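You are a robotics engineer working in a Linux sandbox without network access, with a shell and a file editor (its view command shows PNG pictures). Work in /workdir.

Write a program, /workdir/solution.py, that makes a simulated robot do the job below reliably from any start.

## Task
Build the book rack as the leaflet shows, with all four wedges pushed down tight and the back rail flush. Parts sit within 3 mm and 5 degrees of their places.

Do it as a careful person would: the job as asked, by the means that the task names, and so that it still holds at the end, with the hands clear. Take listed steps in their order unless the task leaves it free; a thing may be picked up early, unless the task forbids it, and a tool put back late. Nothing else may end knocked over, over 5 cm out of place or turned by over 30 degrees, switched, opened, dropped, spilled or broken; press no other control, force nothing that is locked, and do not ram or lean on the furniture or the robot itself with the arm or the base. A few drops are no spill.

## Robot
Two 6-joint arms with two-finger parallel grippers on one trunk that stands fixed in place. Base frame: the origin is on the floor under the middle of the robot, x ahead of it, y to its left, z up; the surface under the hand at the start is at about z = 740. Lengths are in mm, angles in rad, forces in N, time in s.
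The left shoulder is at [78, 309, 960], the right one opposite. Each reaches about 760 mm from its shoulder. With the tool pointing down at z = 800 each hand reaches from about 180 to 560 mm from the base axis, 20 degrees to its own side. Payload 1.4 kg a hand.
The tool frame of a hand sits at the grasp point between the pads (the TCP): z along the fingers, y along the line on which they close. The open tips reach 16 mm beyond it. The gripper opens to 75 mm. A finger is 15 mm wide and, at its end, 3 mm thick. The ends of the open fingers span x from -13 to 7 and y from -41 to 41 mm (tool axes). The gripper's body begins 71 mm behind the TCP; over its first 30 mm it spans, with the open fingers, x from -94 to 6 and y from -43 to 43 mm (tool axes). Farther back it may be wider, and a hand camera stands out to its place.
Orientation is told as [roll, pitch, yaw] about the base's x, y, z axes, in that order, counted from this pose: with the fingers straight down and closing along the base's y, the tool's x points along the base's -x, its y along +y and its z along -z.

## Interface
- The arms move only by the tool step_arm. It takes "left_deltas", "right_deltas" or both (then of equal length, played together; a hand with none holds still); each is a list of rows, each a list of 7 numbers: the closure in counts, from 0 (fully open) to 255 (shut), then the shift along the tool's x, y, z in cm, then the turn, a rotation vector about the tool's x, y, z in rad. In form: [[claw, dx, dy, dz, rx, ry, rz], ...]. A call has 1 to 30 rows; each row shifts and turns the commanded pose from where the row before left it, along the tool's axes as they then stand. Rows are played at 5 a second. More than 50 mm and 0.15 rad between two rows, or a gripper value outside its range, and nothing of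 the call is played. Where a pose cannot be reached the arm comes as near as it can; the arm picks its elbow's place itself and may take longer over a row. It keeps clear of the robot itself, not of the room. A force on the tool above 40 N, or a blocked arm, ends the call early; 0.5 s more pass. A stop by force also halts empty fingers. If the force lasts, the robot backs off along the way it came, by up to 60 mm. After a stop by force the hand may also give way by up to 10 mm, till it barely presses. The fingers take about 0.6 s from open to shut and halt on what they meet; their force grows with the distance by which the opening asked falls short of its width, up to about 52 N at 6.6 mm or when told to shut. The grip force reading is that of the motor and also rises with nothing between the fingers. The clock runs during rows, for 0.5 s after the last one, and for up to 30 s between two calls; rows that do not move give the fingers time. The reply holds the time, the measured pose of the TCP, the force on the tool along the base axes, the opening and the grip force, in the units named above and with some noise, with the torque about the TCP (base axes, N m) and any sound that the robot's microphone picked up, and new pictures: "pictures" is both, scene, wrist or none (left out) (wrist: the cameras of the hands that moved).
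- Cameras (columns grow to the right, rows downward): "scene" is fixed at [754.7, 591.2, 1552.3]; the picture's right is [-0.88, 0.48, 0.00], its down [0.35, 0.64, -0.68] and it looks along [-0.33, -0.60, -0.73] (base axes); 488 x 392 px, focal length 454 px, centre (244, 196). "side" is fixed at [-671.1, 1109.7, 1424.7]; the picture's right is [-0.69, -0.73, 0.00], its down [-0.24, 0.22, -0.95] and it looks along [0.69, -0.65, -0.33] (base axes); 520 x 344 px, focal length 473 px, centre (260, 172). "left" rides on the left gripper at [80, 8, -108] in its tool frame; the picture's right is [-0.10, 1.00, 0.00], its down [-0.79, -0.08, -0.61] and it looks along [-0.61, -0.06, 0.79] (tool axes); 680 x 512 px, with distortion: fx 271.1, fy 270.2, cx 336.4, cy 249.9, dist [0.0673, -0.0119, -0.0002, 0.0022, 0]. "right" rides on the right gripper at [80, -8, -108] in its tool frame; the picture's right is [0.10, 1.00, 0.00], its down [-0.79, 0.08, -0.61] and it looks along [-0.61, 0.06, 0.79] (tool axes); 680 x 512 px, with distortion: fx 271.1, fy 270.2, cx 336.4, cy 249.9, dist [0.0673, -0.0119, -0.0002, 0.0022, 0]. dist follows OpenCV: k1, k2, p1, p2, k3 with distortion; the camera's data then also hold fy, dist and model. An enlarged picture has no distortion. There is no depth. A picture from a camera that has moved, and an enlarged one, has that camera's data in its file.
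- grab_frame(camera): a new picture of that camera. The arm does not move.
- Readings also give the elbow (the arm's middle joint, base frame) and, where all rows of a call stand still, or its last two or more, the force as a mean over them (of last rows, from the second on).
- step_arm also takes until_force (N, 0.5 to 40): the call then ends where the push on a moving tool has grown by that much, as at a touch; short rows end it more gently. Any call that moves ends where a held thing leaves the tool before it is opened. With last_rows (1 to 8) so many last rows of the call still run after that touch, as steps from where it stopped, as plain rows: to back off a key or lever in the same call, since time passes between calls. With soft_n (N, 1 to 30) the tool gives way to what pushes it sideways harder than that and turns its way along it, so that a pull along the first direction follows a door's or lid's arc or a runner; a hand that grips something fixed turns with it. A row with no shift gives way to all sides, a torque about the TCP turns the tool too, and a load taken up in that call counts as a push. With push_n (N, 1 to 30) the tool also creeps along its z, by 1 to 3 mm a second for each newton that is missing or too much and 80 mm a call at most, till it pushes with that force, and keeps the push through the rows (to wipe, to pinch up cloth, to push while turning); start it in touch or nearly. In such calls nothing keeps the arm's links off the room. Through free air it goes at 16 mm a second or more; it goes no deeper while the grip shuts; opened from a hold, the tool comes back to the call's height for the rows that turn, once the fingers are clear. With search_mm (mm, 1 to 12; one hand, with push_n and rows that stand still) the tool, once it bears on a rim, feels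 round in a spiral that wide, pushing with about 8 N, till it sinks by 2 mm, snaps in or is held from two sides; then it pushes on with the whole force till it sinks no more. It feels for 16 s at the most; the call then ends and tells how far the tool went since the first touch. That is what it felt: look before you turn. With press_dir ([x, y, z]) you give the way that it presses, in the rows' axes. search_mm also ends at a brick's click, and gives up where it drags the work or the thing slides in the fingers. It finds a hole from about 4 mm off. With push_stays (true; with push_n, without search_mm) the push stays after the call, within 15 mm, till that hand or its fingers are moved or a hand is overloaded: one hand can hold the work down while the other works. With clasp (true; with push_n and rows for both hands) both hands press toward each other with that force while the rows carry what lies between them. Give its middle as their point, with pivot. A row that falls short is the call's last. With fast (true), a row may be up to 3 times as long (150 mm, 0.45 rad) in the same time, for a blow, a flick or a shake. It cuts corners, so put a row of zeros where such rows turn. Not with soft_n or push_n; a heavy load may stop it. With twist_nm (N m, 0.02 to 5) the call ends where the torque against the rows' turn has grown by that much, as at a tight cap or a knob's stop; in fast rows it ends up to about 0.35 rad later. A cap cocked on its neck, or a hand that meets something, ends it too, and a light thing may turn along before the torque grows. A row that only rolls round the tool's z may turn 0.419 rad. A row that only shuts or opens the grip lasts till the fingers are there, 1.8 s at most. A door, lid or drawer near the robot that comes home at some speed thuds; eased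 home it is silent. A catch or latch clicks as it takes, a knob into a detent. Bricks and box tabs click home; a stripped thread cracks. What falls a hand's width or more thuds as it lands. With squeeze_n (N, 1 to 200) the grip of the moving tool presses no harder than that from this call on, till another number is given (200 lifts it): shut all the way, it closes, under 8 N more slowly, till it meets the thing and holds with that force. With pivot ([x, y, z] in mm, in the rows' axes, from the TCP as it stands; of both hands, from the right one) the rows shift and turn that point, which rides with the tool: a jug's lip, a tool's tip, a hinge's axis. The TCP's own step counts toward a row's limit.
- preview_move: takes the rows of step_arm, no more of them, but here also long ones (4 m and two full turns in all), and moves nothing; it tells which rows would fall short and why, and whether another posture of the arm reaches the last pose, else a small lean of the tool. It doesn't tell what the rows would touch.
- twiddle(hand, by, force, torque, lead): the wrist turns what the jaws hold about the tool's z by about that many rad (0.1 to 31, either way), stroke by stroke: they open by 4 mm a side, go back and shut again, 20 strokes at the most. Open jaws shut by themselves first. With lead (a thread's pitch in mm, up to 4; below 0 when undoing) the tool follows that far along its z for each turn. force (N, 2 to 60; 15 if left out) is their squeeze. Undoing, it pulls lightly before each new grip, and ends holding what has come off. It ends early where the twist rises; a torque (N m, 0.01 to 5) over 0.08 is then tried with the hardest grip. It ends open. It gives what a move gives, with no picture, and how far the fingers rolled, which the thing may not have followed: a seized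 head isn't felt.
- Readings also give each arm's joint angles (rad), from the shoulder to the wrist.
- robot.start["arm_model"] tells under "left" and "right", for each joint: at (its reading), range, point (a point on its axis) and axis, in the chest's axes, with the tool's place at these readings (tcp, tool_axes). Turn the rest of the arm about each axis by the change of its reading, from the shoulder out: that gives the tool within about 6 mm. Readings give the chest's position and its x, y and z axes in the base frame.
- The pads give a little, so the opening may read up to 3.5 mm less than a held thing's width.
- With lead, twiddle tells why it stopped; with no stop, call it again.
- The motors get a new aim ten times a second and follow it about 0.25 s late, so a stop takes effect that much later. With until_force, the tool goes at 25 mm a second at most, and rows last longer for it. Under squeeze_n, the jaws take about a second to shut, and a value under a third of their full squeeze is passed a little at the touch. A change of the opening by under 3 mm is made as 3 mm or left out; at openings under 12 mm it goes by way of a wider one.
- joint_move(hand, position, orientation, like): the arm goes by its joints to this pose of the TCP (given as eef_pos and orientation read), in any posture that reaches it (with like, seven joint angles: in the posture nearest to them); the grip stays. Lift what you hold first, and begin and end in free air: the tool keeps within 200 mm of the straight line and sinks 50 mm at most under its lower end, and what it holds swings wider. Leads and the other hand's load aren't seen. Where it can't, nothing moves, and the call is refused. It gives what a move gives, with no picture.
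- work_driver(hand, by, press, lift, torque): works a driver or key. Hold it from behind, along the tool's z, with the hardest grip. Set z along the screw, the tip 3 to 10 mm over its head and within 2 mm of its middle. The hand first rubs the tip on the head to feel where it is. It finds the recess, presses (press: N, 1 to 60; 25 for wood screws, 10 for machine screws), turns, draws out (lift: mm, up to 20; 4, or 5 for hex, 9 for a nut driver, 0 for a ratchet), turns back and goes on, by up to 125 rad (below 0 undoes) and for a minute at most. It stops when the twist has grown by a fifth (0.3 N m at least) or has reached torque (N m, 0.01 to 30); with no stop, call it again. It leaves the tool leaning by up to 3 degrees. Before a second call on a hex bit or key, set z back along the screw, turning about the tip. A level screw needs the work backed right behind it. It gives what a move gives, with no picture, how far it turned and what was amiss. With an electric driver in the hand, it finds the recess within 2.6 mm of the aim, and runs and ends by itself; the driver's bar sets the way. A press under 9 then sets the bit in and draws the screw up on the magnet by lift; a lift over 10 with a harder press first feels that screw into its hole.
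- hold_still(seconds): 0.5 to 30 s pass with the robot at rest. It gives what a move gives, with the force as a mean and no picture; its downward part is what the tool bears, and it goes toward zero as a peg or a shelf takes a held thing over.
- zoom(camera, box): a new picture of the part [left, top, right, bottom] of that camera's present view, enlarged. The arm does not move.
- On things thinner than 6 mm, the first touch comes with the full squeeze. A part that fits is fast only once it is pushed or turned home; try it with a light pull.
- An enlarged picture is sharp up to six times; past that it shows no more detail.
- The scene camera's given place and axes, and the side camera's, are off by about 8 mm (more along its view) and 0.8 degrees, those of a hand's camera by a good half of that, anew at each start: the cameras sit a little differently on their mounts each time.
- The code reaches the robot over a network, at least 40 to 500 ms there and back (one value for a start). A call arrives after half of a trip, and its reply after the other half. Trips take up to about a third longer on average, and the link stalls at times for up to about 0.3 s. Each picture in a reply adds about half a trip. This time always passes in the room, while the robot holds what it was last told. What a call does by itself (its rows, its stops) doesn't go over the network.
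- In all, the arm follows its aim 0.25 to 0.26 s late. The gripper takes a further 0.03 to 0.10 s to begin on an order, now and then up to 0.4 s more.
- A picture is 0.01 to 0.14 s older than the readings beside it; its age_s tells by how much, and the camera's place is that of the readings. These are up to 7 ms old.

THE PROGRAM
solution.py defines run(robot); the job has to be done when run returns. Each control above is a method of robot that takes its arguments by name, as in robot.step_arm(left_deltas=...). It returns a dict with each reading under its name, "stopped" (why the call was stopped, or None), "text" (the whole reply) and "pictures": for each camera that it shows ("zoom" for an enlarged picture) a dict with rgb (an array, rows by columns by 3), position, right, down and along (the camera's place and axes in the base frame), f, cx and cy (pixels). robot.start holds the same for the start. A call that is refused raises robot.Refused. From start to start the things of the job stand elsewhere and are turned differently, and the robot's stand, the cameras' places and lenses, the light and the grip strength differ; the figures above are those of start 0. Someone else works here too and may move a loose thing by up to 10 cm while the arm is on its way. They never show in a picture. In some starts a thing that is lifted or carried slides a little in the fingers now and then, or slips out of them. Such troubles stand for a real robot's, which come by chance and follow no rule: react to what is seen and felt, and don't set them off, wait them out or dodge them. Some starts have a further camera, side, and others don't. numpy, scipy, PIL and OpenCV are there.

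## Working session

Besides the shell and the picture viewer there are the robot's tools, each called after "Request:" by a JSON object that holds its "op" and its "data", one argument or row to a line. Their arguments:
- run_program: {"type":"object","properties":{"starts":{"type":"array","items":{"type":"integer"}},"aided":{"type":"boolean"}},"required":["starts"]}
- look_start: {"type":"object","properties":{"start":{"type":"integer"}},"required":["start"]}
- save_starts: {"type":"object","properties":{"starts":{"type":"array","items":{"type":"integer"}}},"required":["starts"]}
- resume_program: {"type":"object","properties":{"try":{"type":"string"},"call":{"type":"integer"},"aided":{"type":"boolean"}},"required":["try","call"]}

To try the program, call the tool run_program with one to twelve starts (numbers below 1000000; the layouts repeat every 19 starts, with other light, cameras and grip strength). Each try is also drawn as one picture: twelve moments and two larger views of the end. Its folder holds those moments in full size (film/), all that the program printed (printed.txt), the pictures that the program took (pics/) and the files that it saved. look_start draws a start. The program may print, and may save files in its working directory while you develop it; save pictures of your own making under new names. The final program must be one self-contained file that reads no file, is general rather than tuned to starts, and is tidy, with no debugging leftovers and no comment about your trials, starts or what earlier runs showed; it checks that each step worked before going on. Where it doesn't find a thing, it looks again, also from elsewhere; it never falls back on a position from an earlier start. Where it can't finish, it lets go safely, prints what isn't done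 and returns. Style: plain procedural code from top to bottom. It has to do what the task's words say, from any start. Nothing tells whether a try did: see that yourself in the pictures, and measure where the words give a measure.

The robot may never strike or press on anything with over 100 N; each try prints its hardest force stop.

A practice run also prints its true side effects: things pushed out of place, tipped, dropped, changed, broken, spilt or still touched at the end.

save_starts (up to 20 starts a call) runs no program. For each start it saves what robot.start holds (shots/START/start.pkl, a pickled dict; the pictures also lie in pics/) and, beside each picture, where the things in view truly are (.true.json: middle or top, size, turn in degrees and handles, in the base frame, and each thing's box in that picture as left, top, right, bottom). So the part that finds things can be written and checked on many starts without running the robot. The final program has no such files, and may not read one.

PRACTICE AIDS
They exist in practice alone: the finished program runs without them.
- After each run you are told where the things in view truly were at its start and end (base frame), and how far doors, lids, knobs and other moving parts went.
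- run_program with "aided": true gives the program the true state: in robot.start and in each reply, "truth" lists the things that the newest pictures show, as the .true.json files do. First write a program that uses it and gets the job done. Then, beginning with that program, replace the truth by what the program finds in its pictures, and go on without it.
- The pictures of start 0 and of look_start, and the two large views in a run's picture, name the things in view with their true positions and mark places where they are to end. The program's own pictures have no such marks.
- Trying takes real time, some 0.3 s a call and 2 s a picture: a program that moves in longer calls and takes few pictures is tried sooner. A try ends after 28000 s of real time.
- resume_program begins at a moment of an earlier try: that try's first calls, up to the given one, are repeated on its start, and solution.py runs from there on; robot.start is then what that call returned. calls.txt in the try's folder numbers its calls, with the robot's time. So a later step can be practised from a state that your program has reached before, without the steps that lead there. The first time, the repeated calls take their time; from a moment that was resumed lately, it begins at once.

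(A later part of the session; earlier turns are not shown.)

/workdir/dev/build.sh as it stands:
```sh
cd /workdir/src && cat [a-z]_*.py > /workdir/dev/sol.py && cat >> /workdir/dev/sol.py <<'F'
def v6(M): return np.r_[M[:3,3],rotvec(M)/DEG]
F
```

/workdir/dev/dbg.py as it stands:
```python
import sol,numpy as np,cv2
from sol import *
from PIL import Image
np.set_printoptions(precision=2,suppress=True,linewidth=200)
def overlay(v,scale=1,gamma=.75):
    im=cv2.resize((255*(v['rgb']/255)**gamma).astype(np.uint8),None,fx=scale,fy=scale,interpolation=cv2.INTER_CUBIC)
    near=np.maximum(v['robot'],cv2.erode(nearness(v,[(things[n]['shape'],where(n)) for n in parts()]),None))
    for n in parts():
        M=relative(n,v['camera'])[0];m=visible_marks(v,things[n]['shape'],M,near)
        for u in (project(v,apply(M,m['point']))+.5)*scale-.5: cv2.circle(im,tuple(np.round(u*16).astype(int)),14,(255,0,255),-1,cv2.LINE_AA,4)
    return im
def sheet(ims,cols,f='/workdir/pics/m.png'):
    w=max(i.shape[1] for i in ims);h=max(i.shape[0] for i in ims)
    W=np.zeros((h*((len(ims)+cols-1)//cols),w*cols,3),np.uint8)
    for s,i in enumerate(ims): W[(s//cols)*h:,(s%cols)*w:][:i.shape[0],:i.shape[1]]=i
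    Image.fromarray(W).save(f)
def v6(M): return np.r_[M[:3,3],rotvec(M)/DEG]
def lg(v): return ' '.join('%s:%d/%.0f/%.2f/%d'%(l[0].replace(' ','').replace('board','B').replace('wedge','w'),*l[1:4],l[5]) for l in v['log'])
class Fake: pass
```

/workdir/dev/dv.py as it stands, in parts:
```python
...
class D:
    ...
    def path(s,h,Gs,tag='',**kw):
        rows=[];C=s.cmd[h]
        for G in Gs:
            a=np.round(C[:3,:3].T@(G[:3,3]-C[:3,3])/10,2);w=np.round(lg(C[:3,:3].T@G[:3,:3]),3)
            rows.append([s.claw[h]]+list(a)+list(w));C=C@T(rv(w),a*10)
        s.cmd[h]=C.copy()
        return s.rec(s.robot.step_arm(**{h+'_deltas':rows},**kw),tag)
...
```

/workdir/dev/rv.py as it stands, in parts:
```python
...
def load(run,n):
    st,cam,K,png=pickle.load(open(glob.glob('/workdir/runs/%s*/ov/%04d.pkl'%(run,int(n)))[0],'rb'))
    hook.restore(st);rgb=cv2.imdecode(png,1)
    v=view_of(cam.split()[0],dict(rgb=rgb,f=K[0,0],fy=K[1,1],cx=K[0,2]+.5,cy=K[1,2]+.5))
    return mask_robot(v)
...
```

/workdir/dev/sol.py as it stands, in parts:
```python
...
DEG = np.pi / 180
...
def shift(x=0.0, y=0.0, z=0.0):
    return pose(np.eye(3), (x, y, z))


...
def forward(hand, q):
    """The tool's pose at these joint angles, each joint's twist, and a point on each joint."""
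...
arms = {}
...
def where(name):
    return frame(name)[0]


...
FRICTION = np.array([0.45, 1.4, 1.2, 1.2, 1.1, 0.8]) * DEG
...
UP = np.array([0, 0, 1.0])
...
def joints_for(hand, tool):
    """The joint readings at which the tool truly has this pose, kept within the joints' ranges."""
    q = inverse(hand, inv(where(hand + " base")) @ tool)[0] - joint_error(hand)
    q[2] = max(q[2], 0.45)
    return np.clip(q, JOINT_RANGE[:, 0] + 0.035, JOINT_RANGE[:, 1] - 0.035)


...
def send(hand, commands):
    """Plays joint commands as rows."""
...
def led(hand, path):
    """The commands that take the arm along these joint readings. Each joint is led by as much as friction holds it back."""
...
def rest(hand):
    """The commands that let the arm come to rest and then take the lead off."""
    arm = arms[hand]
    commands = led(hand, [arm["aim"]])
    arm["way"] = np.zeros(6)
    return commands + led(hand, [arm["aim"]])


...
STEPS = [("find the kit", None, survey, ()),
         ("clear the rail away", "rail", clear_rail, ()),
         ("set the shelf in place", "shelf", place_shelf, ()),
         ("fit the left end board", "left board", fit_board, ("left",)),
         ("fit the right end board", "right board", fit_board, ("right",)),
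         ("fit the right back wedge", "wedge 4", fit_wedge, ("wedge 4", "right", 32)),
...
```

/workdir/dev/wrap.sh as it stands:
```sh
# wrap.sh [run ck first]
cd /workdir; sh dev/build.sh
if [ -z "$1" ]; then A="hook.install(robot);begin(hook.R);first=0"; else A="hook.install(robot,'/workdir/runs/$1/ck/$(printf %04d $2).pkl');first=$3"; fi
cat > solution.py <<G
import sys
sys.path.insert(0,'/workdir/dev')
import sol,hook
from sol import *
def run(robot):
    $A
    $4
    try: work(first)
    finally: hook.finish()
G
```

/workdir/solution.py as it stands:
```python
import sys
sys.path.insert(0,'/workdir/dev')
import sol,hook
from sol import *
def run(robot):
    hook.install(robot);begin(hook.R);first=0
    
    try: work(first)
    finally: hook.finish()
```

```bash
cd /workdir; grep -E "CHECK" runs/041_start161/dev.txt; awk '$1>=255 && $1<=450' runs/041_start161/dev.txt | grep -E " (settle|hover|in|grip|grasp|closed|dropped) " | cut -c1-190 | head -90
```

```text
15 43 CHECKPOINT find the kit real 59
36 90 CHECKPOINT clear the rail away real 111
54 138 CHECKPOINT set the shelf in place real 158
91 218 CHECKPOINT fit the left end board real 250
129 297 CHECKPOINT fit the right end board real 345
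191 438 CHECKPOINT fit the right back wedge real 500
257 591 CHECKPOINT fit the right front wedge real 748
341 756 CHECKPOINT fit the left back wedge real 1014
445 969 CHECKPOINT trouble real 1376
542 1172 CHECKPOINT trouble real 1675
646 1390 CHECKPOINT fit the left front wedge real 2014
682 1472 CHECKPOINT fit the divider real 2102
763 1660 CHECKPOINT fit the back rail real 2327
257 591 grip wedge 2 0.0 left 0
262 604 settle left [-0.01 -0.73 -0.18 -0.09  0.03  0.01] [5.66 1.06]
263 607 settle left [ 0.14 -0.28 -0.08 -0.16  0.15  0.24] [2.18 0.42]
264 610 settle left [ 0.05  0.15 -0.27  0.18 -0.14 -0.19] [1.07 0.25]
266 613 grasp error [ 0.18 -1.68  0.84  0.41  0.06 -0.32]
267 614 closed 9.0 [ 0.1  -0.9   0.75  0.2   0.01 -0.1 ]
272 627 settle left [-0.01  0.4  -0.16 -0.15 -0.14  0.27] [2.05 0.37]
273 629 settle left [-0.06 -0.09 -0.08 -0.42  0.01  0.26] [2.37 0.46]
274 632 settle left [-0.    0.21 -0.5   0.72  0.07 -0.44] [0.46 0.33]
275 632 hover [ 0.79 -0.13  0.08  0.01  0.04  0.49]
281 643 in [-3.28  0.19  0.21 -1.51  1.25  1.64]
285 651 settle left [-0.01 -0.27 -0.14 -0.12  0.11  0.15] [2.84 0.46]
286 654 settle left [ 0.06  0.4  -0.45  0.13 -0.17 -0.05] [1.8  0.21]
287 657 settle left [-0.11 -0.22 -0.21 -0.14 -0.05  0.13] [3.38 0.52]
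288 657 hover [-2.16  0.76 -2.43  0.04  0.51  0.15]
289 661 settle left [ 0.07 -0.09 -0.21 -0.09  0.2  -0.03] [1.94 0.46]
290 664 settle left [ 0.08  0.26 -0.55  0.48  0.11 -0.01] [0.82 0.23]
291 664 hover [-0.08  0.27  0.15 -0.31 -0.14  0.2 ]
297 674 in [-4.28  0.24  0.23 -0.74  1.67  1.83]
301 682 settle left [ 0.01 -0.22 -0.2  -0.31  0.03 -0.03] [3.62 0.78]
302 685 settle left [-0.03 -0.11 -0.64  0.27 -0.16 -0.11] [4.63 0.59]
303 688 settle left [-0.05 -0.07 -0.1  -0.23  0.02  0.02] [1.91 0.4 ]
304 688 hover [-1.77  0.07 -0.73 -0.    0.41  0.12]
310 699 in [-3.9   0.31  0.29 -0.77  1.39  1.67]
314 707 settle left [ 0.    0.06 -0.57  0.17  0.   -0.18] [3.11 0.51]
315 710 settle left [-0.07  0.38 -0.52  0.02 -0.07 -0.19] [2.41 0.28]
316 713 settle left [ 0.02 -0.1  -0.43  0.13 -0.11  0.1 ] [3.26 0.35]
317 713 hover [-1.47  2.26 -2.53  0.04  0.3   0.29]
318 716 settle left [ 0.1  -0.03  0.04 -0.48 -0.1   0.39] [1.64 0.26]
319 719 settle left [ 0.04 -0.11 -0.02 -0.12  0.02  0.12] [0.98 0.17]
320 719 hover [-0.4   0.14 -0.49 -0.19  0.22 -0.01]
326 729 in [ -0.24   3.89 -24.68   0.9   -0.12   0.71]
329 732 dropped [ 32.04 129.5    6.51  -3.92  -0.05   0.22]
341 756 grip wedge 1 0.0 left 0
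346 770 settle left [ 0.06  0.01 -0.59  0.34  0.45 -0.22] [3.03 0.61]
347 772 settle left [ 0.01  0.06 -0.6   0.41  0.02 -0.04] [2.82 0.16]
348 775 settle left [-0.07  0.23 -0.83  0.2   0.05 -0.24] [4.67 0.55]
350 779 grasp error [ 2.5  -4.67  2.52  0.83  0.02 -0.87]
351 780 closed 9.0 [ 2.32 -0.34  2.69 -0.01  0.01 -0.09]
356 790 settle left [ 0.   -0.41 -0.12 -0.43 -0.29  0.47] [4.74 0.75]
357 793 settle left [-0.06 -0.05 -0.37  0.01 -0.03 -0.21] [3.24 0.57]
358 795 settle left [-0.1   0.1  -0.22  0.21 -0.05 -0.25] [0.91 0.13]
359 795 hover [-0.27  0.38  0.34  0.36  0.06  0.08]
365 806 in [-2.69  0.32  0.25 -1.2   1.41  1.84]
369 814 settle left [ 0.09 -0.25 -0.51 -0.15  0.2   0.37] [4.99 0.68]
370 817 settle left [ 0.05  0.4  -0.53  0.29 -0.22 -0.31] [1.71 0.35]
371 820 settle left [ 0.02 -0.01 -0.46  0.02  0.08  0.04] [3.22 0.43]
372 820 hover [-2.49  1.37 -1.48 -0.1   0.46  0.22]
373 824 settle left [-0.03 -0.18 -0.72  0.14 -0.06 -0.11] [5.88 0.84]
374 826 settle left [-0.27  0.17 -0.5   0.11 -0.   -0.1 ] [3.4  0.35]
375 829 settle left [ 0.15 -0.22 -0.22 -0.12  0.12  0.44] [2.74 0.3 ]
376 829 hover [-1.12  1.62 -1.73 -0.08  0.25  0.03]
377 833 settle left [ 0.06 -0.19 -0.42 -0.22 -0.02  0.22] [4.49 0.66]
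378 836 settle left [ 0.    0.15 -0.52  0.44 -0.01 -0.14] [1.73 0.09]
379 839 settle left [-0.09  0.02 -0.45 -0.03 -0.12 -0.02] [3.49 0.48]
380 839 hover [-3.1   0.7  -1.6   0.08  0.42  0.15]
386 849 in [-4.47  0.58  0.4  -1.4   1.41  1.72]
390 858 settle left [-0.07  0.03 -0.62  0.25  0.1  -0.27] [3.8  0.56]
391 860 settle left [-0.03  0.18 -0.51  0.16 -0.04 -0.07] [2.48 0.23]
392 863 settle left [ 0.15 -0.08 -0.35 -0.08  0.21  0.24] [2.71 0.39]
393 863 hover [-1.98  1.7  -1.36 -0.3   0.35  0.18]
394 867 settle left [ 0.04  0.14 -0.38  0.17 -0.19 -0.28] [1.86 0.38]
395 870 settle left [ 0.02 -0.13 -0.48  0.13  0.06 -0.04] [3.73 0.52]
396 873 settle left [-0.05 -0.23 -0.25  0.08 -0.06  0.24] [2.95 0.32]
397 873 hover [-1.74  0.29 -2.37  0.01  0.32 -0.3 ]
403 883 in [-3.18  0.78  0.32 -0.92  1.    0.98]
407 891 settle left [-0.05  0.44 -0.72  0.14  0.02 -0.25] [3.29 0.34]
408 894 settle left [ 0.02 -0.28  0.02 -0.46 -0.01  0.27] [2.56 0.53]
409 897 settle left [ 0.1  -0.18 -0.55  0.32  0.1   0.23] [3.72 0.25]
410 897 hover [-1.72  2.37 -2.64 -0.11  0.31  0.21]
411 900 settle left [ 0.07 -0.07 -0.6  -0.12  0.    0.24] [4.87 0.61]
412 903 settle left [-0.12  0.29 -0.36  0.14 -0.05 -0.28] [1.65 0.14]
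413 906 settle left [ 0.02  0.09 -0.38 -0.09  0.06  0.06] [2.58 0.33]
414 906 hover [-1.94  0.87 -0.64 -0.04  0.34  0.2 ]
415 910 settle left [ 0.04  0.05 -0.47  0.31  0.1  -0.27] [2.25 0.38]
416 913 settle left [ 0.07 -0.23 -0.97  0.5  -0.15  0.19] [6.86 0.59]
417 916 settle left [ 0.03  0.18 -0.78  0.06  0.03 -0.25] [4.72 0.74]
418 916 hover [-4.85  0.63 -2.05 -0.05  0.77  0.2 ]
424 926 in [-5.53  0.3   0.42 -1.1   1.49  1.44]
428 934 settle left [ 0.12 -0.36 -0.64 -0.    0.15  0.45] [6.06 0.7 ]
429 937 settle left [-0.09  0.14 -0.48 -0.03 -0.07  0.18] [3.03 0.32]
430 940 settle left [-0.11  0.26 -0.52  0.16 -0.02 -0.41] [2.72 0.44]
431 940 hover [-2.33  0.72 -0.5  -0.15  0.41  0.48]
432 944 settle left [ 0.04 -0.18 -0.27 -0.32  0.05  0.32] [3.62 0.56]
433 946 settle left [-0.05  0.01 -0.28 -0.15  0.06  0.15] [2.46 0.34]
434 949 settle left [ 0.08 -0.38 -0.45  0.26  0.03  0.07] [4.56 0.51]
435 949 hover [-1.86  1.65 -3.84 -0.04  0.49  0.22]
436 953 settle left [-0.03  0.17 -0.73  0.55 -0.16 -0.41] [3.11 0.42]
437 956 settle left [ 0.01 -0.21 -0.69  0.13  0.13  0.03] [5.53 0.76]
438 959 settle left [-0.13  0.33 -0.8   0.32 -0.27 -0.22] [3.7 0.4]
```

```bash
cd /workdir; grep -E "CHECK" runs/041_start162/dev.txt; awk '$1>=440 && $1<=560' runs/041_start162/dev.txt | grep -E " (settle|hover|in|gate|grip|grasp|closed|dropped) " | cut -c1-190 | head -70; cat dev/hook.py
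```

```text
21 59 CHECKPOINT find the kit real 72
44 112 CHECKPOINT clear the rail away real 132
62 157 CHECKPOINT set the shelf in place real 174
100 238 CHECKPOINT fit the left end board real 268
146 329 CHECKPOINT fit the right end board real 383
212 488 CHECKPOINT fit the right back wedge real 563
277 641 CHECKPOINT fit the right front wedge real 809
314 717 CHECKPOINT fit the left back wedge real 930
363 810 CHECKPOINT fit the left front wedge real 1050
400 898 CHECKPOINT fit the divider real 1197
548 1188 CHECKPOINT trouble real 1674
646 1410 CHECKPOINT fit the back rail real 2017
442 991 settle right [ 0.07 -0.31  0.04 -0.29  0.09 -0.09] [2.82 0.57]
443 993 settle right [-0.13 -0.05  0.14 -0.07 -0.04 -0.  ] [0.92 0.12]
445 996 grasp error [-0.06  0.76 -0.83  0.02  0.31  0.  ]
446 998 closed 11.6 [-0.25  1.15 -0.75  0.02  0.31  0.  ]
456 1025 settle right [-0.17  0.73 -0.72  0.43 -0.54 -0.26] [2.08 0.61]
457 1028 settle right [ 0.06  0.18 -1.28  0.41 -0.1  -0.04] [5.99 0.74]
458 1031 settle right [-0.13 -0.13 -0.86  0.28 -0.2  -0.14] [5.69 0.8 ]
460 1031 hover [-2.   -0.86 -5.76 -0.34  0.56  0.04]
461 1036 settle right [-0.04  0.33 -0.64 -0.    0.07  0.1 ] [2.91 0.35]
462 1039 settle right [ 0.02 -0.1  -0.94  0.17 -0.13  0.14] [6.13 0.85]
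463 1042 settle right [ 0.04  0.08 -0.51 -0.31  0.16  0.04] [4.01 0.78]
465 1042 hover [-3.3  -2.12 -2.16  0.06  0.78 -0.03]
466 1047 settle right [ 0.04  0.06 -1.26  0.17  0.05  0.18] [7.05 0.99]
467 1050 settle right [ 0.04 -0.25  0.01 -0.28 -0.05 -0.03] [2.25 0.56]
468 1052 settle right [ 0.   -0.15 -0.29 -0.16 -0.04 -0.15] [3.24 0.7 ]
470 1052 hover [-1.33 -2.38 -2.61 -0.11  0.61 -0.15]
473 1056 gate [-2.07  2.85  6.21  1.92  0.78 -0.02] 11.14
478 1066 settle right [-0.03  0.01 -0.23  0.23  0.05 -0.1 ] [0.88 0.05]
480 1066 hover [ 0.04 -0.99 -0.73  0.17  0.1  -0.07]
483 1070 gate [-4.3  -1.56  6.1  -0.08  0.59 -0.2 ] 7.1
488 1080 settle right [-0.01  0.07 -0.78  0.07 -0.01 -0.12] [4.32 0.69]
489 1083 settle right [ 0.   -0.15  0.08 -0.06  0.03  0.08] [0.5  0.11]
491 1083 hover [ 0.86 -1.61  0.02  0.13  0.01  0.07]
492 1088 settle right [-0.   -0.11 -0.74  0.13  0.04 -0.05] [4.96 0.76]
493 1091 settle right [ 0.06  0.07 -0.67  0.01  0.01  0.24] [3.69 0.51]
494 1094 settle right [-0.04  0.23 -0.49  0.09 -0.32 -0.25] [2.08 0.48]
496 1094 hover [-1.88 -1.53 -1.86 -0.25  0.33 -0.21]
497 1098 settle right [ 0.06  0.22 -0.67 -0.07  0.08  0.17] [3.28 0.45]
498 1101 settle right [ 0.02 -0.01 -0.25 -0.38  0.15  0.05] [2.91 0.63]
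499 1104 settle right [-0.17  0.03 -1.34  0.75 -0.05 -0.4 ] [6.59 0.76]
501 1104 hover [-2.27 -1.97 -6.19 -0.1   0.77 -0.26]
504 1108 gate [-4.43 -1.69  6.27 -0.13  0.74 -0.25] 7.43
509 1117 settle right [ 0.02 -0.32  0.05 -0.19 -0.12  0.42] [2.12 0.47]
510 1120 settle right [ 0.07  0.05 -0.34 -0.07 -0.03  0.01] [2.23 0.39]
511 1123 settle right [-0.13  0.3  -0.99  0.65  0.04 -0.41] [3.14 0.36]
513 1123 hover [-1.77 -1.39 -2.29  0.17  0.4  -0.3 ]
514 1128 settle right [ 0.09  0.   -0.74 -0.08  0.12  0.1 ] [4.69 0.77]
515 1131 settle right [-0.1  -0.17 -0.46 -0.15 -0.3   0.16] [4.36 0.82]
516 1134 settle right [ 0.04  0.13 -0.73 -0.07 -0.16  0.08] [4.25 0.66]
518 1134 hover [-2.52 -2.27 -3.09 -0.22  0.53  0.08]
519 1139 settle right [ 0.01 -0.24 -0.42 -0.24 -0.15  0.03] [4.79 0.92]
520 1142 settle right [-0.03 -0.23 -0.38  0.09 -0.19 -0.02] [3.73 0.56]
521 1144 settle right [-0.03  0.15 -0.31  0.03 -0.12  0.05] [1.26 0.19]
523 1144 hover [-0.71 -1.91 -0.63  0.1   0.15 -0.01]
526 1148 gate [-4.24 -2.34  6.68 -0.05  0.52 -0.08] 7.53
531 1158 settle right [ 0.08  0.19 -0.65  0.18 -0.13 -0.15] [2.75 0.44]
532 1161 settle right [-0.04  0.15 -0.57  0.04  0.02  0.08] [2.68 0.35]
533 1164 settle right [ 0.08 -0.08 -0.8   0.1  -0.01  0.09] [5.12 0.73]
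535 1164 hover [-3.43 -2.18 -4.34 -0.06  0.65  0.07]
536 1168 settle right [-0.06 -0.02 -0.91  0.28  0.04 -0.15] [5.07 0.71]
537 1171 settle right [-0.1  -0.08 -0.53 -0.23 -0.25  0.03] [4.48 0.86]
538 1174 settle right [-0.03  0.21 -0.85  0.02 -0.17  0.03] [4.22 0.62]
540 1174 hover [-2.59 -3.01 -2.7  -0.12  0.4  -0.04]
541 1178 settle right [-0.02 -0.06 -0.56 -0.01 -0.11  0.08] [3.83 0.61]
542 1181 settle right [-0.03 -0.28 -0.14 -0.08 -0.27 -0.33] [3.06 0.76]
543 1184 settle right [-0.05 -0.03  0.04 -0.03 -0.   -0.01] [0.42 0.05]
545 1184 hover [ 0.26 -1.4  -0.32  0.09  0.1   0.05]
548 1188 gate [-3.7  -1.85  6.48 -0.19  0.72 -0.57] 7.8
"""dev harness: logs, overlays, checkpoints"""
import sys,pickle,time,os,traceback,copy
import sol,dbg,numpy as np,cv2
from sol import *
from dbg import v6,lg
class Rec:
    def __init__(s,robot,n=0): s.robot=robot;s.start=robot.start;s.n=n;s.t=0;s.pics=0;s.last=robot.start;s.log=[]
    def __getattr__(s,k):
        f=getattr(s.robot,k)
        if k=='Refused' or not callable(f): return f
        def g(**kw):
            r=f(**kw);s.n+=1;s.t=r.get('t',s.t);s.pics+=len(r.get('pictures',{}))
            if 't' in r:
                s.last=r;s.log.append((s.n,k,kw,{a:b for a,b in r.items() if a not in('pictures','text')},{h:dict(c=arms[h]['command'],aim=arms[h]['aim']) for h in arms}))
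            if r.get('stopped'): dev('STOPPED',k,r['stopped'])
            for a,b in r.items():
                if 'sound' in a.lower() or 'hear' in a.lower() or 'micro' in a.lower(): dev('SOUND',a,b)
            if 'truth' in r: s.truth=r['truth']
            return r
        return g
R=None;T0=time.time()
def dev(*a):
    with open('dev.txt','a') as f: print('%d %.0f'%(R.n,R.t),*[round(x,2) if isinstance(x,float) else (np.array(x) if isinstance(x,tuple) else x) for x in a],file=f)
def state(): return copy.deepcopy((things,arms,{k:v for k,v in session.items() if k not in('robot','view','dev','checkpoint')}))
def restore(st):
    st=copy.deepcopy(st)
    things.clear();things.update(st[0]);arms.clear();arms.update(st[1]);session.update(st[2])
    for n,t in things.items():
        t.setdefault('fallen',False);t.setdefault('dropped',False)
        if t['shape'] is not None: t['shape']=SH(n)
def SH(n): return sol.KIT[n][0] if n in sol.KIT else {'shelf':sol.SHELF,'rail':sol.RAIL,'stands':sol.STANDS}[n]
def slim():
    st=({n:dict(t,shape=None if t['shape'] is None else 1) for n,t in things.items()},arms,{k:v for k,v in session.items() if k not in('robot','view','dev','checkpoint')})
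    return copy.deepcopy(st)
def checkpoint(tag=''):
    os.makedirs('ck',exist_ok=True);pickle.dump(slim(),open('ck/%04d.pkl'%R.n,'wb'));dev('CHECKPOINT',tag,'real %.0f'%(time.time()-T0))
def install(robot,ck=None):
    global R
    R=Rec(robot,int(os.path.basename(ck)[:4]) if ck else 0);session['dev']=dev;session['checkpoint']=checkpoint;os.makedirs('ov',exist_ok=True)
    ph,ma,fi=sol.photograph,sol.match_all,sol.find
    def save(v):
        cv2.imwrite('ov/%04d.jpg'%R.n,dbg.overlay(v)[...,::-1],[1,88]);dev('see',v['camera'],lg(v));v['log']=[]
    def keep(v): pickle.dump((slim(),v['camera'],v['K'],cv2.imencode('.png',v['rgb'])[1]),open('ov/%04d.pkl'%R.n,'wb'))
    def match_all(v,*a,**k): keep(v);r=ma(v,*a,**k);save(v);return r
    def find(v,*a,**k): keep(v);r=fi(v,*a,**k);save(v);return r
    sol.match_all,sol.find=match_all,find
    if ck:
        restore(pickle.load(open(ck,'rb')));session['robot']=R
    return R
def finish():
    pickle.dump(R.log,open('log.pkl','wb'));print('calls',R.n,'pics',R.pics,'t',R.t,'real %.0f'%(time.time()-T0))
```

```bash
cd /workdir; cat > /tmp/l.py <<'E'
import sys,glob,pickle,numpy as np
sys.path.insert(0,'/workdir/dev')
import sol
np.set_printoptions(precision=2,suppress=True,linewidth=200)
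for r in sorted(glob.glob('runs/041_*')):
    cks=sorted(glob.glob(r+'/ck/*.pkl'))
    for h in('left','right'):
        L=np.array([pickle.load(open(c,'rb'))[1][h]['lead']/sol.FRICTION for c in cks[3:]])
        print(r[-3:],h[0],'lo',L[:,0].mean(0),'hi',L[:,1].mean(0))
E
python3 /tmp/l.py
```

```text
154 l lo [-1.38 -1.   -1.   -0.71 -1.11 -1.28] hi [1.1  1.05 0.6  1.   1.02 1.08]
154 r lo [-1.02 -1.   -1.   -0.77 -1.31 -1.04] hi [1.03 1.07 0.45 1.   1.04 1.23]
155 l lo [-1.04 -1.   -1.   -0.95 -0.8  -1.22] hi [1.13 1.09 0.61 1.   0.92 1.17]
155 r lo [-1.   -1.   -1.   -0.85 -1.23 -1.  ] hi [1.25 0.98 0.55 1.   1.18 0.9 ]
156 l lo [-1.15 -1.   -1.   -0.99 -1.05 -1.04] hi [1.27 0.84 0.65 1.   1.06 1.2 ]
156 r lo [-0.97 -1.   -1.   -0.83 -1.07 -0.88] hi [1.19 0.99 0.48 1.   0.86 0.93]
157 l lo [-1.16 -1.   -1.   -1.06 -1.04 -1.22] hi [1.18 1.03 0.62 1.   0.95 1.15]
157 r lo [-1.   -1.   -1.   -0.84 -1.21 -1.  ] hi [1.06 0.99 0.74 1.   1.06 1.22]
158 l lo [-1.   -1.   -1.   -0.73 -1.07 -1.  ] hi [1.03 1.1  0.54 1.   1.   0.87]
158 r lo [-0.93 -1.   -1.   -0.74 -0.9  -1.03] hi [1.2  1.23 0.48 1.   1.17 1.21]
159 l lo [-1.18 -1.   -1.   -0.88 -1.2  -0.82] hi [1.13 0.95 0.5  1.   1.19 1.03]
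159 r lo [-1.   -1.   -1.   -1.08 -1.   -1.  ] hi [1.41 1.03 0.69 1.   1.18 1.18]
160 l lo [-1.   -1.   -1.   -0.73 -0.96 -1.  ] hi [1.33 1.15 0.51 1.   1.03 1.04]
160 r lo [-1.   -1.   -1.   -0.84 -1.22 -0.99] hi [1.32 1.1  0.53 1.   1.16 0.8 ]
161 l lo [-1.   -1.   -1.   -0.62 -1.07 -1.  ] hi [1.3  1.22 0.4  1.   1.25 1.32]
161 r lo [-1.3  -1.   -1.   -0.72 -1.19 -1.15] hi [1.25 0.85 0.5  1.   1.   1.18]
162 l lo [-1.15 -1.   -1.   -0.46 -1.08 -0.86] hi [1.21 1.22 0.45 1.   1.07 1.02]
162 r lo [-0.91 -1.   -1.   -0.7  -1.3  -1.1 ] hi [0.99 1.18 0.47 1.   1.19 0.88]
163 l lo [-1.36 -1.   -1.   -1.   -1.03 -1.48] hi [1.33 1.01 0.65 1.   1.04 1.35]
163 r lo [-1.53 -1.   -1.   -0.92 -1.17 -1.2 ] hi [1.27 0.98 0.63 1.   1.2  1.09]
164 l lo [-1.05 -1.   -1.   -0.83 -1.18 -1.17] hi [1.   1.19 0.52 1.   1.06 1.  ]
164 r lo [-1.06 -1.   -1.   -0.89 -1.   -1.06] hi [1.56 0.92 0.69 1.   1.17 1.29]
165 l lo [-1.27 -1.   -1.   -0.81 -1.2  -1.17] hi [1.17 0.98 0.69 1.   1.09 1.26]
165 r lo [-0.91 -1.   -1.   -0.67 -0.92 -0.98] hi [1.13 1.06 0.47 1.   1.1  0.79]
```

```bash
cd /workdir; cat > /tmp/l.py <<'E'
import sys,glob,pickle,numpy as np
sys.path.insert(0,'/workdir/dev')
import sol
from sol import *
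np.set_printoptions(precision=2,suppress=True,linewidth=200)
for r in sorted(glob.glob('runs/041_*')):
    log=pickle.load(open(r+'/log.pkl','rb'))
    cks=sorted(glob.glob(r+'/ck/*.pkl'))
    st=pickle.load(open(cks[-1],'rb'));arms.clear();arms.update(st[1])
    for h in('left','right'):
        out=[];prev=None
        L=np.array([pickle.load(open(c,'rb'))[1][h]['lead']/sol.FRICTION for c in cks[3:]]).mean(0)
        for n,k,kw,rep,a in log:
            aim=a[h]['aim']
            if prev is not None and k=='step_arm' and h+'_deltas' in kw:
                d=forward(h,aim)[0][:3,3]-forward(h,prev)[0][:3,3]
                if 30<d[2]<65 and norm(d[:2])<8:
                    q=np.array(rep[h+'_joint angles']);q=np.delete(q,2) if len(q)==7 else q
                    out.append(np.r_[np.sign(aim-prev),(aim-q)/FRICTION])
            prev=aim
        out=np.array(out)
        s=''
        for j in(1,2,3):
            for sg in(-1,1):
                m=out[:,j]==sg
                if m.sum()>2:
                    need=L[(sg+1)//2,j]+out[m,6+j]
                    s+=' | j%d %s n%d need %.2f±%.2f other %.2f'%(j,'+' if sg>0 else '-',m.sum(),need.mean(),need.std(),L[1-(sg+1)//2,j])
        print(r[-3:],h[0],s)
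E
python3 /tmp/l.py; cat src/b_arm.py; grep -n "lead" src/*.py | grep -v e_motion
```

```text
154 l  | j1 - n10 need -1.22±0.24 other 1.05 | j2 - n10 need -1.43±0.25 other 0.60 | j3 + n10 need 1.43±0.17 other -0.71
154 r  | j1 - n12 need -1.27±0.22 other 1.07 | j2 - n13 need -1.23±0.22 other 0.45 | j3 + n13 need 1.38±0.17 other -0.77
155 l  | j1 - n10 need -1.25±0.25 other 1.09 | j2 - n10 need -1.35±0.18 other 0.61 | j3 + n10 need 1.64±0.18 other -0.95
155 r  | j1 - n11 need -1.38±0.17 other 0.98 | j2 - n11 need -1.14±0.21 other 0.55 | j3 + n11 need 1.24±0.12 other -0.85
156 l  | j1 - n7 need -1.35±0.23 other 0.84 | j2 - n7 need -0.92±0.10 other 0.65 | j3 + n7 need 1.26±0.09 other -0.99
156 r  | j1 - n12 need -1.29±0.27 other 0.99 | j2 - n12 need -1.07±0.13 other 0.48 | j3 + n12 need 1.51±0.09 other -0.83
157 l  | j1 - n9 need -1.30±0.13 other 1.03 | j2 - n9 need -1.20±0.25 other 0.62 | j3 + n9 need 1.49±0.19 other -1.06
157 r  | j1 - n12 need -1.31±0.18 other 0.99 | j2 - n12 need -1.27±0.18 other 0.74 | j3 + n12 need 1.25±0.15 other -0.84
158 l  | j1 - n10 need -1.36±0.16 other 1.10 | j2 - n10 need -1.19±0.20 other 0.54 | j3 + n10 need 1.57±0.12 other -0.73
158 r  | j1 - n13 need -1.32±0.19 other 1.23 | j2 - n13 need -1.45±0.20 other 0.48 | j3 + n13 need 1.38±0.12 other -0.74
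159 l  | j1 - n12 need -1.18±0.22 other 0.95 | j2 - n12 need -1.32±0.18 other 0.50 | j3 + n12 need 1.74±0.21 other -0.88
159 r  | j1 - n11 need -1.48±0.20 other 1.03 | j2 - n11 need -1.18±0.31 other 0.69 | j3 + n11 need 1.19±0.18 other -1.08
160 l  | j1 - n8 need -1.41±0.24 other 1.15 | j2 - n8 need -0.98±0.26 other 0.51 | j3 + n8 need 1.21±0.19 other -0.73
160 r  | j1 - n11 need -1.29±0.23 other 1.10 | j2 - n11 need -1.20±0.31 other 0.53 | j3 + n11 need 1.29±0.20 other -0.84
161 l  | j1 - n12 need -1.08±0.35 other 1.22 | j2 - n14 need -1.56±0.47 other 0.40 | j3 + n14 need 1.95±0.46 other -0.62
161 r  | j1 - n11 need -1.24±0.18 other 0.85 | j2 - n11 need -1.27±0.22 other 0.50 | j3 + n11 need 1.35±0.13 other -0.72
162 l  | j1 - n11 need -1.31±0.19 other 1.22 | j2 - n11 need -1.28±0.29 other 0.45 | j3 + n11 need 1.29±0.29 other -0.46
162 r  | j1 - n14 need -1.26±0.21 other 1.18 | j2 - n14 need -1.37±0.29 other 0.47 | j3 + n14 need 1.51±0.20 other -0.70
163 l  | j1 - n9 need -1.08±0.36 other 1.01 | j2 - n9 need -1.23±0.23 other 0.65 | j3 + n9 need 1.31±0.17 other -1.00
163 r  | j1 - n13 need -1.27±0.18 other 0.98 | j2 - n14 need -1.31±0.21 other 0.63 | j3 + n14 need 1.42±0.21 other -0.92
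164 l  | j1 - n9 need -1.30±0.12 other 1.19 | j2 - n9 need -1.36±0.22 other 0.52 | j3 + n9 need 1.46±0.15 other -0.83
164 r  | j1 - n12 need -1.47±0.21 other 0.92 | j2 - n12 need -1.04±0.21 other 0.69 | j3 + n12 need 1.25±0.17 other -0.89
165 l  | j1 - n7 need -1.29±0.22 other 0.98 | j2 - n7 need -1.24±0.34 other 0.69 | j3 + n7 need 1.25±0.24 other -0.81
165 r  | j1 - n12 need -1.23±0.20 other 1.06 | j2 - n12 need -1.14±0.23 other 0.47 | j3 + n12 need 1.65±0.11 other -0.67
# ---------------------------------------------------------------- arm geometry

JOINTS = [0, 1, 3, 4, 5, 6]
JOINT_POINTS = np.array([[0, 0, 919], [20, 0, 960], [20, 0, 1224], [265, 0, 1284], [304.5, 0, 1210], [265, 0, 1174.7]])
JOINT_AXES = np.array([[0, 0, 1], [0, 1, 0], [0, 1, 0], [0, 1, 0], [-1, 0, 0], [0, 0, -1.0]])
JOINT_ZERO = np.array([0, 0, 90, 90, 90, 0]) * DEG
JOINT_RANGE = np.array([[-2.58, 3.01], [-1.53, 2.05], [0.035, 3.05], [-1.536, 1.536], [0.035, 3.1], [-2.059, 2.059]])
DOWN = np.diag([-1.0, 1, -1, 1])
UPPER_ARM, FOREARM = 264.0, np.hypot(245, 60)


def forward(hand, q):
    """The tool's pose at these joint angles, each joint's twist, and a point on each joint."""
    M = shift(60, 300 * SIDE[hand])
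    twists, points = np.zeros((6, 6)), np.zeros((6, 3))
    for i in range(6):
        axis = JOINT_AXES[i] * (1 if i in (1, 2, 3) else -SIDE[hand])
        points[i], along = apply(M, JOINT_POINTS[i]), M[:3, :3] @ axis
        twists[:, i] = np.r_[skew(points[i]) @ along, along]
        R = cv2.Rodrigues(axis * (q[i] - JOINT_ZERO[i]))[0]
        M = M @ pose(R, JOINT_POINTS[i] - R @ JOINT_POINTS[i])
    return M @ shift(221, 0, 1043.7) @ DOWN, twists, points


def inverse(hand, M):
    """Joint angles for a tool pose, and the room left to stretch the arm, in mm (below 0: out of reach)."""
    wrist = apply(M, (-44, 0, -166.3)) - (60, 300 * SIDE[hand], 960)
    swing = np.arctan2(wrist[1], wrist[0])
    R = (turn(z=-swing / DEG) @ M @ DOWN)[:3, :3]
    pitch, roll, spin = np.arctan2(R[0, 2], R[2, 2]), -np.arcsin(np.clip(R[1, 2], -1, 1)), np.arctan2(R[1, 0], R[1, 1])
    out, up = np.hypot(*wrist[:2]) - 20 + 74 * np.sin(pitch), wrist[2] + 74 * np.cos(pitch)
    span = np.hypot(out, up)
    bend = np.arccos(np.clip((span ** 2 - UPPER_ARM ** 2 - FOREARM ** 2) / (2 * UPPER_ARM * FOREARM), -1, 1))
    shoulder = np.arctan2(out, up) - np.arctan2(FOREARM * np.sin(bend), UPPER_ARM + FOREARM * np.cos(bend))
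    elbow = bend - np.arctan2(245, 60)
    s = SIDE[hand]
    return JOINT_ZERO + [-s * swing, shoulder, elbow, pitch - shoulder - elbow, s * roll, s * spin], UPPER_ARM + FOREARM - span


def reading(reply, hand):
    axes = Rotation.from_euler("xyz", reply[hand + "_orientation"]).as_matrix()
    return pose(axes, reply[hand + "_eef_pos"]) @ DOWN


src/c_filter.py:118:                      "way": np.zeros(6), "push": np.zeros(6), "lead": np.outer([-1, 1], [0.45, 1.4, 1.2, 1.2, 1.1, 0.8]) * DEG}
```

```bash
cd /workdir; cat > dev/exp_settle.py <<'E'
import sol,numpy as np
from sol import *
class Done(Exception): pass
def install(what):
    old=sol.settle
    def settle(hand,goal,direction=-UP,within=0.8):
        if arms[hand]['holds']!=what or within!=1.3: return old(hand,goal,direction,within)
        arm=arms[hand];L0=arm['lead'].copy()
        goal=shift(z=10)@goal
        V={'cur':(0.4,0.8,0.8,0.79,0.55,0.3,0.1,0),
           'far':(0.5,1.2,1.6,1.6,1.59,1.3,1.0,0.7,0.45,0.25,0.1,0),
           'slow':(0.4,0.8,0.8,0.79,0.7,0.6,0.5,0.4,0.3,0.2,0.1,0.05,0)}
        for name,shares in V.items():
          for lo in (0,1):
            arm['lead']=L0.copy()
            if lo: arm['lead'][0,1:3]=-1.4*FRICTION[1:3];arm['lead'][1,3]=1.4*FRICTION[3]
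            E=[];D=[]
            for i in range(12):
                q=joints_for(hand,goal)
                way=np.where(joints_for(hand,shift(*direction)@goal)>=q,1,-1)
                commands=led(hand,[q-way*FRICTION*s for s in shares])
                side=(arm['way']>0).astype(int),np.arange(6)
                send(hand,commands+commands[-1:]+rest(hand))
                e=arm['aim']-arm['q'];arm['lead'][side]+=0.5*e
                E.append(e/DEG);D.append((where(hand)-goal)[:3,3])
            E=np.array(E);D=np.array(D)
            print(name,lo,'way',way,'lead',(arm['lead'][side]/FRICTION).round(2))
            print('  mean',E[3:].mean(0).round(2),'sd',E[3:].std(0).round(2),'xyz sd',D[3:].std(0).round(2),'dist',norm(D,axis=1).round(1))
        raise Done()
    sol.settle=settle
E
sh dev/wrap.sh 041_start162 400 10 'import exp_settle;exp_settle.install("rail")'; cat solution.py
```

```text
import sys
sys.path.insert(0,'/workdir/dev')
import sol,hook
from sol import *
def run(robot):
    hook.install(robot,'/workdir/runs/041_start162/ck/0400.pkl');first=10
    import exp_settle;exp_settle.install("rail")
    try: work(first)
    finally: hook.finish()
```

Request:
{"op": "resume_program", "data": {
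  "try": "041_start162",
  "call": 400
}}

```text
start 162: the program crashed; ended at 1284 s after 131 calls; force stops 0; side effects: rack rail is still touched; picture: runs/042_start162/film.png
truly, at the start (base frame, mm): maple shelf middle [563.0, -43.0, 759.0], turned -55.0 degrees; walnut end board middle [565.0, 305.0, 806.0], turned -90.0 degrees; walnut end board middle [565.0, -265.0, 806.0], turned -90.0 degrees; cherry wedge middle [390.0, 310.0, 782.0], turned -90.0 degrees; cherry wedge middle [390.0, 260.0, 782.0], turned -90.0 degrees; cherry wedge middle [390.0, 210.0, 782.0], turned -90.0 degrees; cherry wedge middle [390.0, 160.0, 782.0], turned -90.0 degrees; cherry divider middle [565.0, -335.0, 793.0], turned -90.0 degrees; notched back rail middle [357.0, -125.0, 754.0], turned -102.0 degrees
truly, at the end (base frame, mm): maple shelf middle [400.0, -70.0, 759.0], turned -90.0 degrees; walnut end board middle [399.0, 47.0, 800.0], turned -90.0 degrees; walnut end board middle [401.0, -188.0, 800.0], turned -90.0 degrees; cherry wedge middle [433.0, -202.0, 784.0], turned -90.0 degrees; cherry wedge middle [368.0, -203.0, 783.0], turned 90.0 degrees; cherry wedge middle [430.0, 62.0, 783.0], turned -89.0 degrees; cherry wedge middle [366.0, 62.0, 783.0], turned -90.0 degrees; cherry divider middle [400.0, -70.0, 814.0], turned -89.0 degrees; notched back rail middle [442.0, -71.0, 888.0], turned -89.0 degrees; book rack leaflet middle [861.0, -3.0, 873.0], turned -92.0 degrees
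 1 -1 -1  1] lead [ 0.97  1.3  -0.36 -0.43 -1.55  1.1 ]
  mean [-0.05 -0.06 -0.01  0.02 -0.02 -0.02] sd [0.09 0.31 0.41 0.28 0.12 0.14] xyz sd [0.92 0.94 1.29] dist [3.5 2.6 1.8 1.2 1.3 2.2 1.7 1.5 1.5 1.1 1.1 4. ]
cur 1 way [ 1  1  1 -1 -1  1] lead [ 1.22  1.32  0.28 -0.71 -1.54  1.18]
  mean [-0.   -0.02  0.01 -0.01 -0.02  0.03] sd [0.12 0.33 0.64 0.4  0.09 0.21] xyz sd [1.43 0.93 1.81] dist [3.5 1.9 1.8 5.4 2.4 1.7 1.1 2.2 2.3 1.3 2.  1.1]
far 0 way [ 1  1  1 -1 -1  1] lead [ 1.21  1.48  0.21 -0.66 -1.65  1.02]
  mean [ 0.    0.05  0.03 -0.03 -0.06  0.03] sd [0.11 0.31 0.35 0.31 0.15 0.18] xyz sd [0.72 0.64 1.58] dist [2.  2.6 2.9 2.  2.2 3.7 1.1 1.3 0.8 0.6 2.1 1.4]
far 1 way [ 1  1  1 -1 -1  1] lead [ 1.13  1.41  0.11 -0.69 -1.75  0.98]
  mean [-0.   -0.02  0.05 -0.03 -0.02  0.04] sd [0.09 0.2  0.21 0.24 0.12 0.14] xyz sd [0.99 0.43 1.11] dist [3.  2.  2.4 2.  2.7 1.6 1.1 1.4 1.1 0.8 1.1 1.4]
slow 0 way [ 1  1  1 -1 -1  1] lead [ 0.7   1.45 -0.06 -0.44 -1.7   0.69]
  mean [-0.02  0.05  0.02  0.04 -0.02 -0.04] sd [0.07 0.16 0.2  0.13 0.07 0.11] xyz sd [0.46 0.58 0.91] dist [2.4 1.9 3.1 1.7 1.8 1.8 1.1 0.7 1.3 1.1 0.4 0.6]
slow 1 way [ 1  1  1 -1 -1  1] lead [ 0.87  1.42 -0.06 -0.56 -1.57  1.03]
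  mean [-0.03  0.02 -0.02 -0.   -0.02 -0.01] sd [0.07 0.23 0.25 0.23 0.09 0.14] xyz sd [0.75 0.43 1.18] dist [3.2 1.5 0.9 1.6 0.9 1.9 0.4 0.3 2.3 1.6 1.6 1.4]
calls 531 pics 8 t 1284.2 real 1309
Traceback (most recent call last):
  File "solution.py", line 8, in run
    try: work(first)
         ~~~~^^^^^^^
  File "/workdir/dev/sol.py", line 1766, in work
    if not attempt(name, step, arguments):
           ~~~~~~~^^^^^^^^^^^^^^^^^^^^^^^
  File "/workdir/dev/sol.py", line 1751, in attempt
    step(*arguments)
    ~~~~^^^^^^^^^^^^
  File "/workdir/dev/sol.py", line 1544, in fit_rail
    ease_in(hand, shift(z=13.5) @ seat, (6, 0, 14.5), (0, 10, 0), points, -45, back=7, hover=20, depth=14, force=3)
    ~~~~~~~^^^^^^^^^^^^^^^^^^^^^^^^^^^^^^^^^^^^^^^^^^^^^^^^^^^^^^^^^^^^^^^^^^^^^^^^^^^^^^^^^^^^^^^^^^^^^^^^^^^^^^^^
  File "/workdir/dev/sol.py", line 1379, in ease_in
    settle(hand, tool(1, back, hover), within=1.3)
    ~~~~~~^^^^^^^^^^^^^^^^^^^^^^^^^^^^^^^^^^^^^^^^
  File "/workdir/dev/exp_settle.py", line 29, in settle
    raise Done()
exp_settle.Done
```

```bash
cd /workdir; head -3 runs/042_start162/printed.txt; python3 - <<'E'
s=open('dev/exp_settle.py').read()
s=s.replace("""'far':(0.5,1.2,1.6,1.6,1.59,1.3,1.0,0.7,0.45,0.25,0.1,0),""","""'farslow':(0.5,1.2,1.2,1.19,*np.linspace(1.0,0,14)),""")
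s=s.replace("for lo in (0,1):","for lo in (1,):").replace("range(12)","range(16)")
s=s.replace("        raise Done()","        sol.STEPS[:]=[];raise Done()")
open('dev/exp_settle.py','w').write(s)
E
sh dev/wrap.sh 041_start161 341 8 'import exp_settle;exp_settle.install("wedge 1")'; sed -i 's/    finally: hook.finish()/    except exp_settle.Done: pass\n    finally: hook.finish()/' solution.py
```

```text
cur 0 way [ 1  1  1 -1 -1  1] lead [ 0.97  1.3  -0.36 -0.43 -1.55  1.1 ]
  mean [-0.05 -0.06 -0.01  0.02 -0.02 -0.02] sd [0.09 0.31 0.41 0.28 0.12 0.14] xyz sd [0.92 0.94 1.29] dist [3.5 2.6 1.8 1.2 1.3 2.2 1.7 1.5 1.5 1.1 1.1 4. ]
cur 1 way [ 1  1  1 -1 -1  1] lead [ 1.22  1.32  0.28 -0.71 -1.54  1.18]
```

Request:
{"op": "resume_program", "data": {
  "try": "041_start161",
  "call": 341
}}

```text
start 161: the program ran to its end; ended at 974 s after 62 calls; force stops 0; side effects: rack wedge is still touched; picture: runs/043_start161/film.png
truly, at the start (base frame, mm): maple shelf middle [565.0, 182.0, 759.0], turned 134.0 degrees; walnut end board middle [565.0, 355.0, 806.0], turned -90.0 degrees; walnut end board middle [565.0, -215.0, 806.0], turned -90.0 degrees; cherry wedge middle [390.0, 360.0, 782.0], turned -90.0 degrees; cherry wedge middle [390.0, 310.0, 782.0], turned -90.0 degrees; cherry wedge middle [390.0, 260.0, 782.0], turned -90.0 degrees; cherry wedge middle [390.0, 210.0, 782.0], turned -90.0 degrees; cherry divider middle [565.0, -285.0, 793.0], turned -90.0 degrees; notched back rail middle [404.0, -173.0, 754.0], turned 78.0 degrees
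truly, at the end (base frame, mm): maple shelf middle [402.0, -22.0, 760.0], turned 89.0 degrees; walnut end board middle [404.0, 95.0, 800.0], turned -91.0 degrees; walnut end board middle [400.0, -139.0, 800.0], turned -91.0 degrees; cherry wedge middle [431.0, -155.0, 784.0], turned -91.0 degrees; cherry wedge middle [368.0, -154.0, 783.0], turned 89.0 degrees; cherry wedge middle [436.0, 109.0, 783.0], turned -91.0 degrees; cherry wedge middle [376.0, 115.0, 834.0], turned -90.0 degrees; cherry divider middle [565.0, -285.0, 793.0], turned -90.0 degrees; notched back rail middle [467.0, -379.0, 754.0], turned 0.0 degrees
cur 1 way [ 1  1  1 -1  1  1] lead [ 1.34  1.04  0.   -0.51  1.19  0.99]
  mean [ 0.   -0.02 -0.02 -0.01  0.   -0.  ] sd [0.13 0.22 0.18 0.29 0.16 0.19] xyz sd [0.45 0.71 1.27] dist [3.  3.1 1.6 1.3 1.  1.9 3.  1.7 1.7 1.  0.9 2.4 0.2 1.4 0.8 0.5]
farslow 1 way [ 1  1  1 -1  1  1] lead [ 2.04  0.99  0.15 -0.83  2.06  3.09]
  mean [ 0.04 -0.02 -0.01 -0.05  0.12  0.22] sd [0.06 0.16 0.15 0.21 0.09 0.16] xyz sd [0.52 0.5  0.8 ] dist [3.  1.4 1.2 0.5 0.9 2.  1.5 1.  1.  0.7 0.2 0.7 1.2 1.  1.1 1.1]
slow 1 way [ 1  1  1 -1  1  1] lead [ 2.61  0.93  0.15 -0.87  2.2   3.96]
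  mean [ 0.03 -0.04  0.02 -0.04  0.04  0.15] sd [0.06 0.14 0.22 0.29 0.13 0.21] xyz sd [0.57 0.42 1.17] dist [3.1 1.9 1.6 2.9 0.9 0.9 1.2 1.7 0.2 2.1 1.3 1.3 0.6 0.8 0.6 1.2]
calls 403 pics 3 t 973.9 real 1087
```

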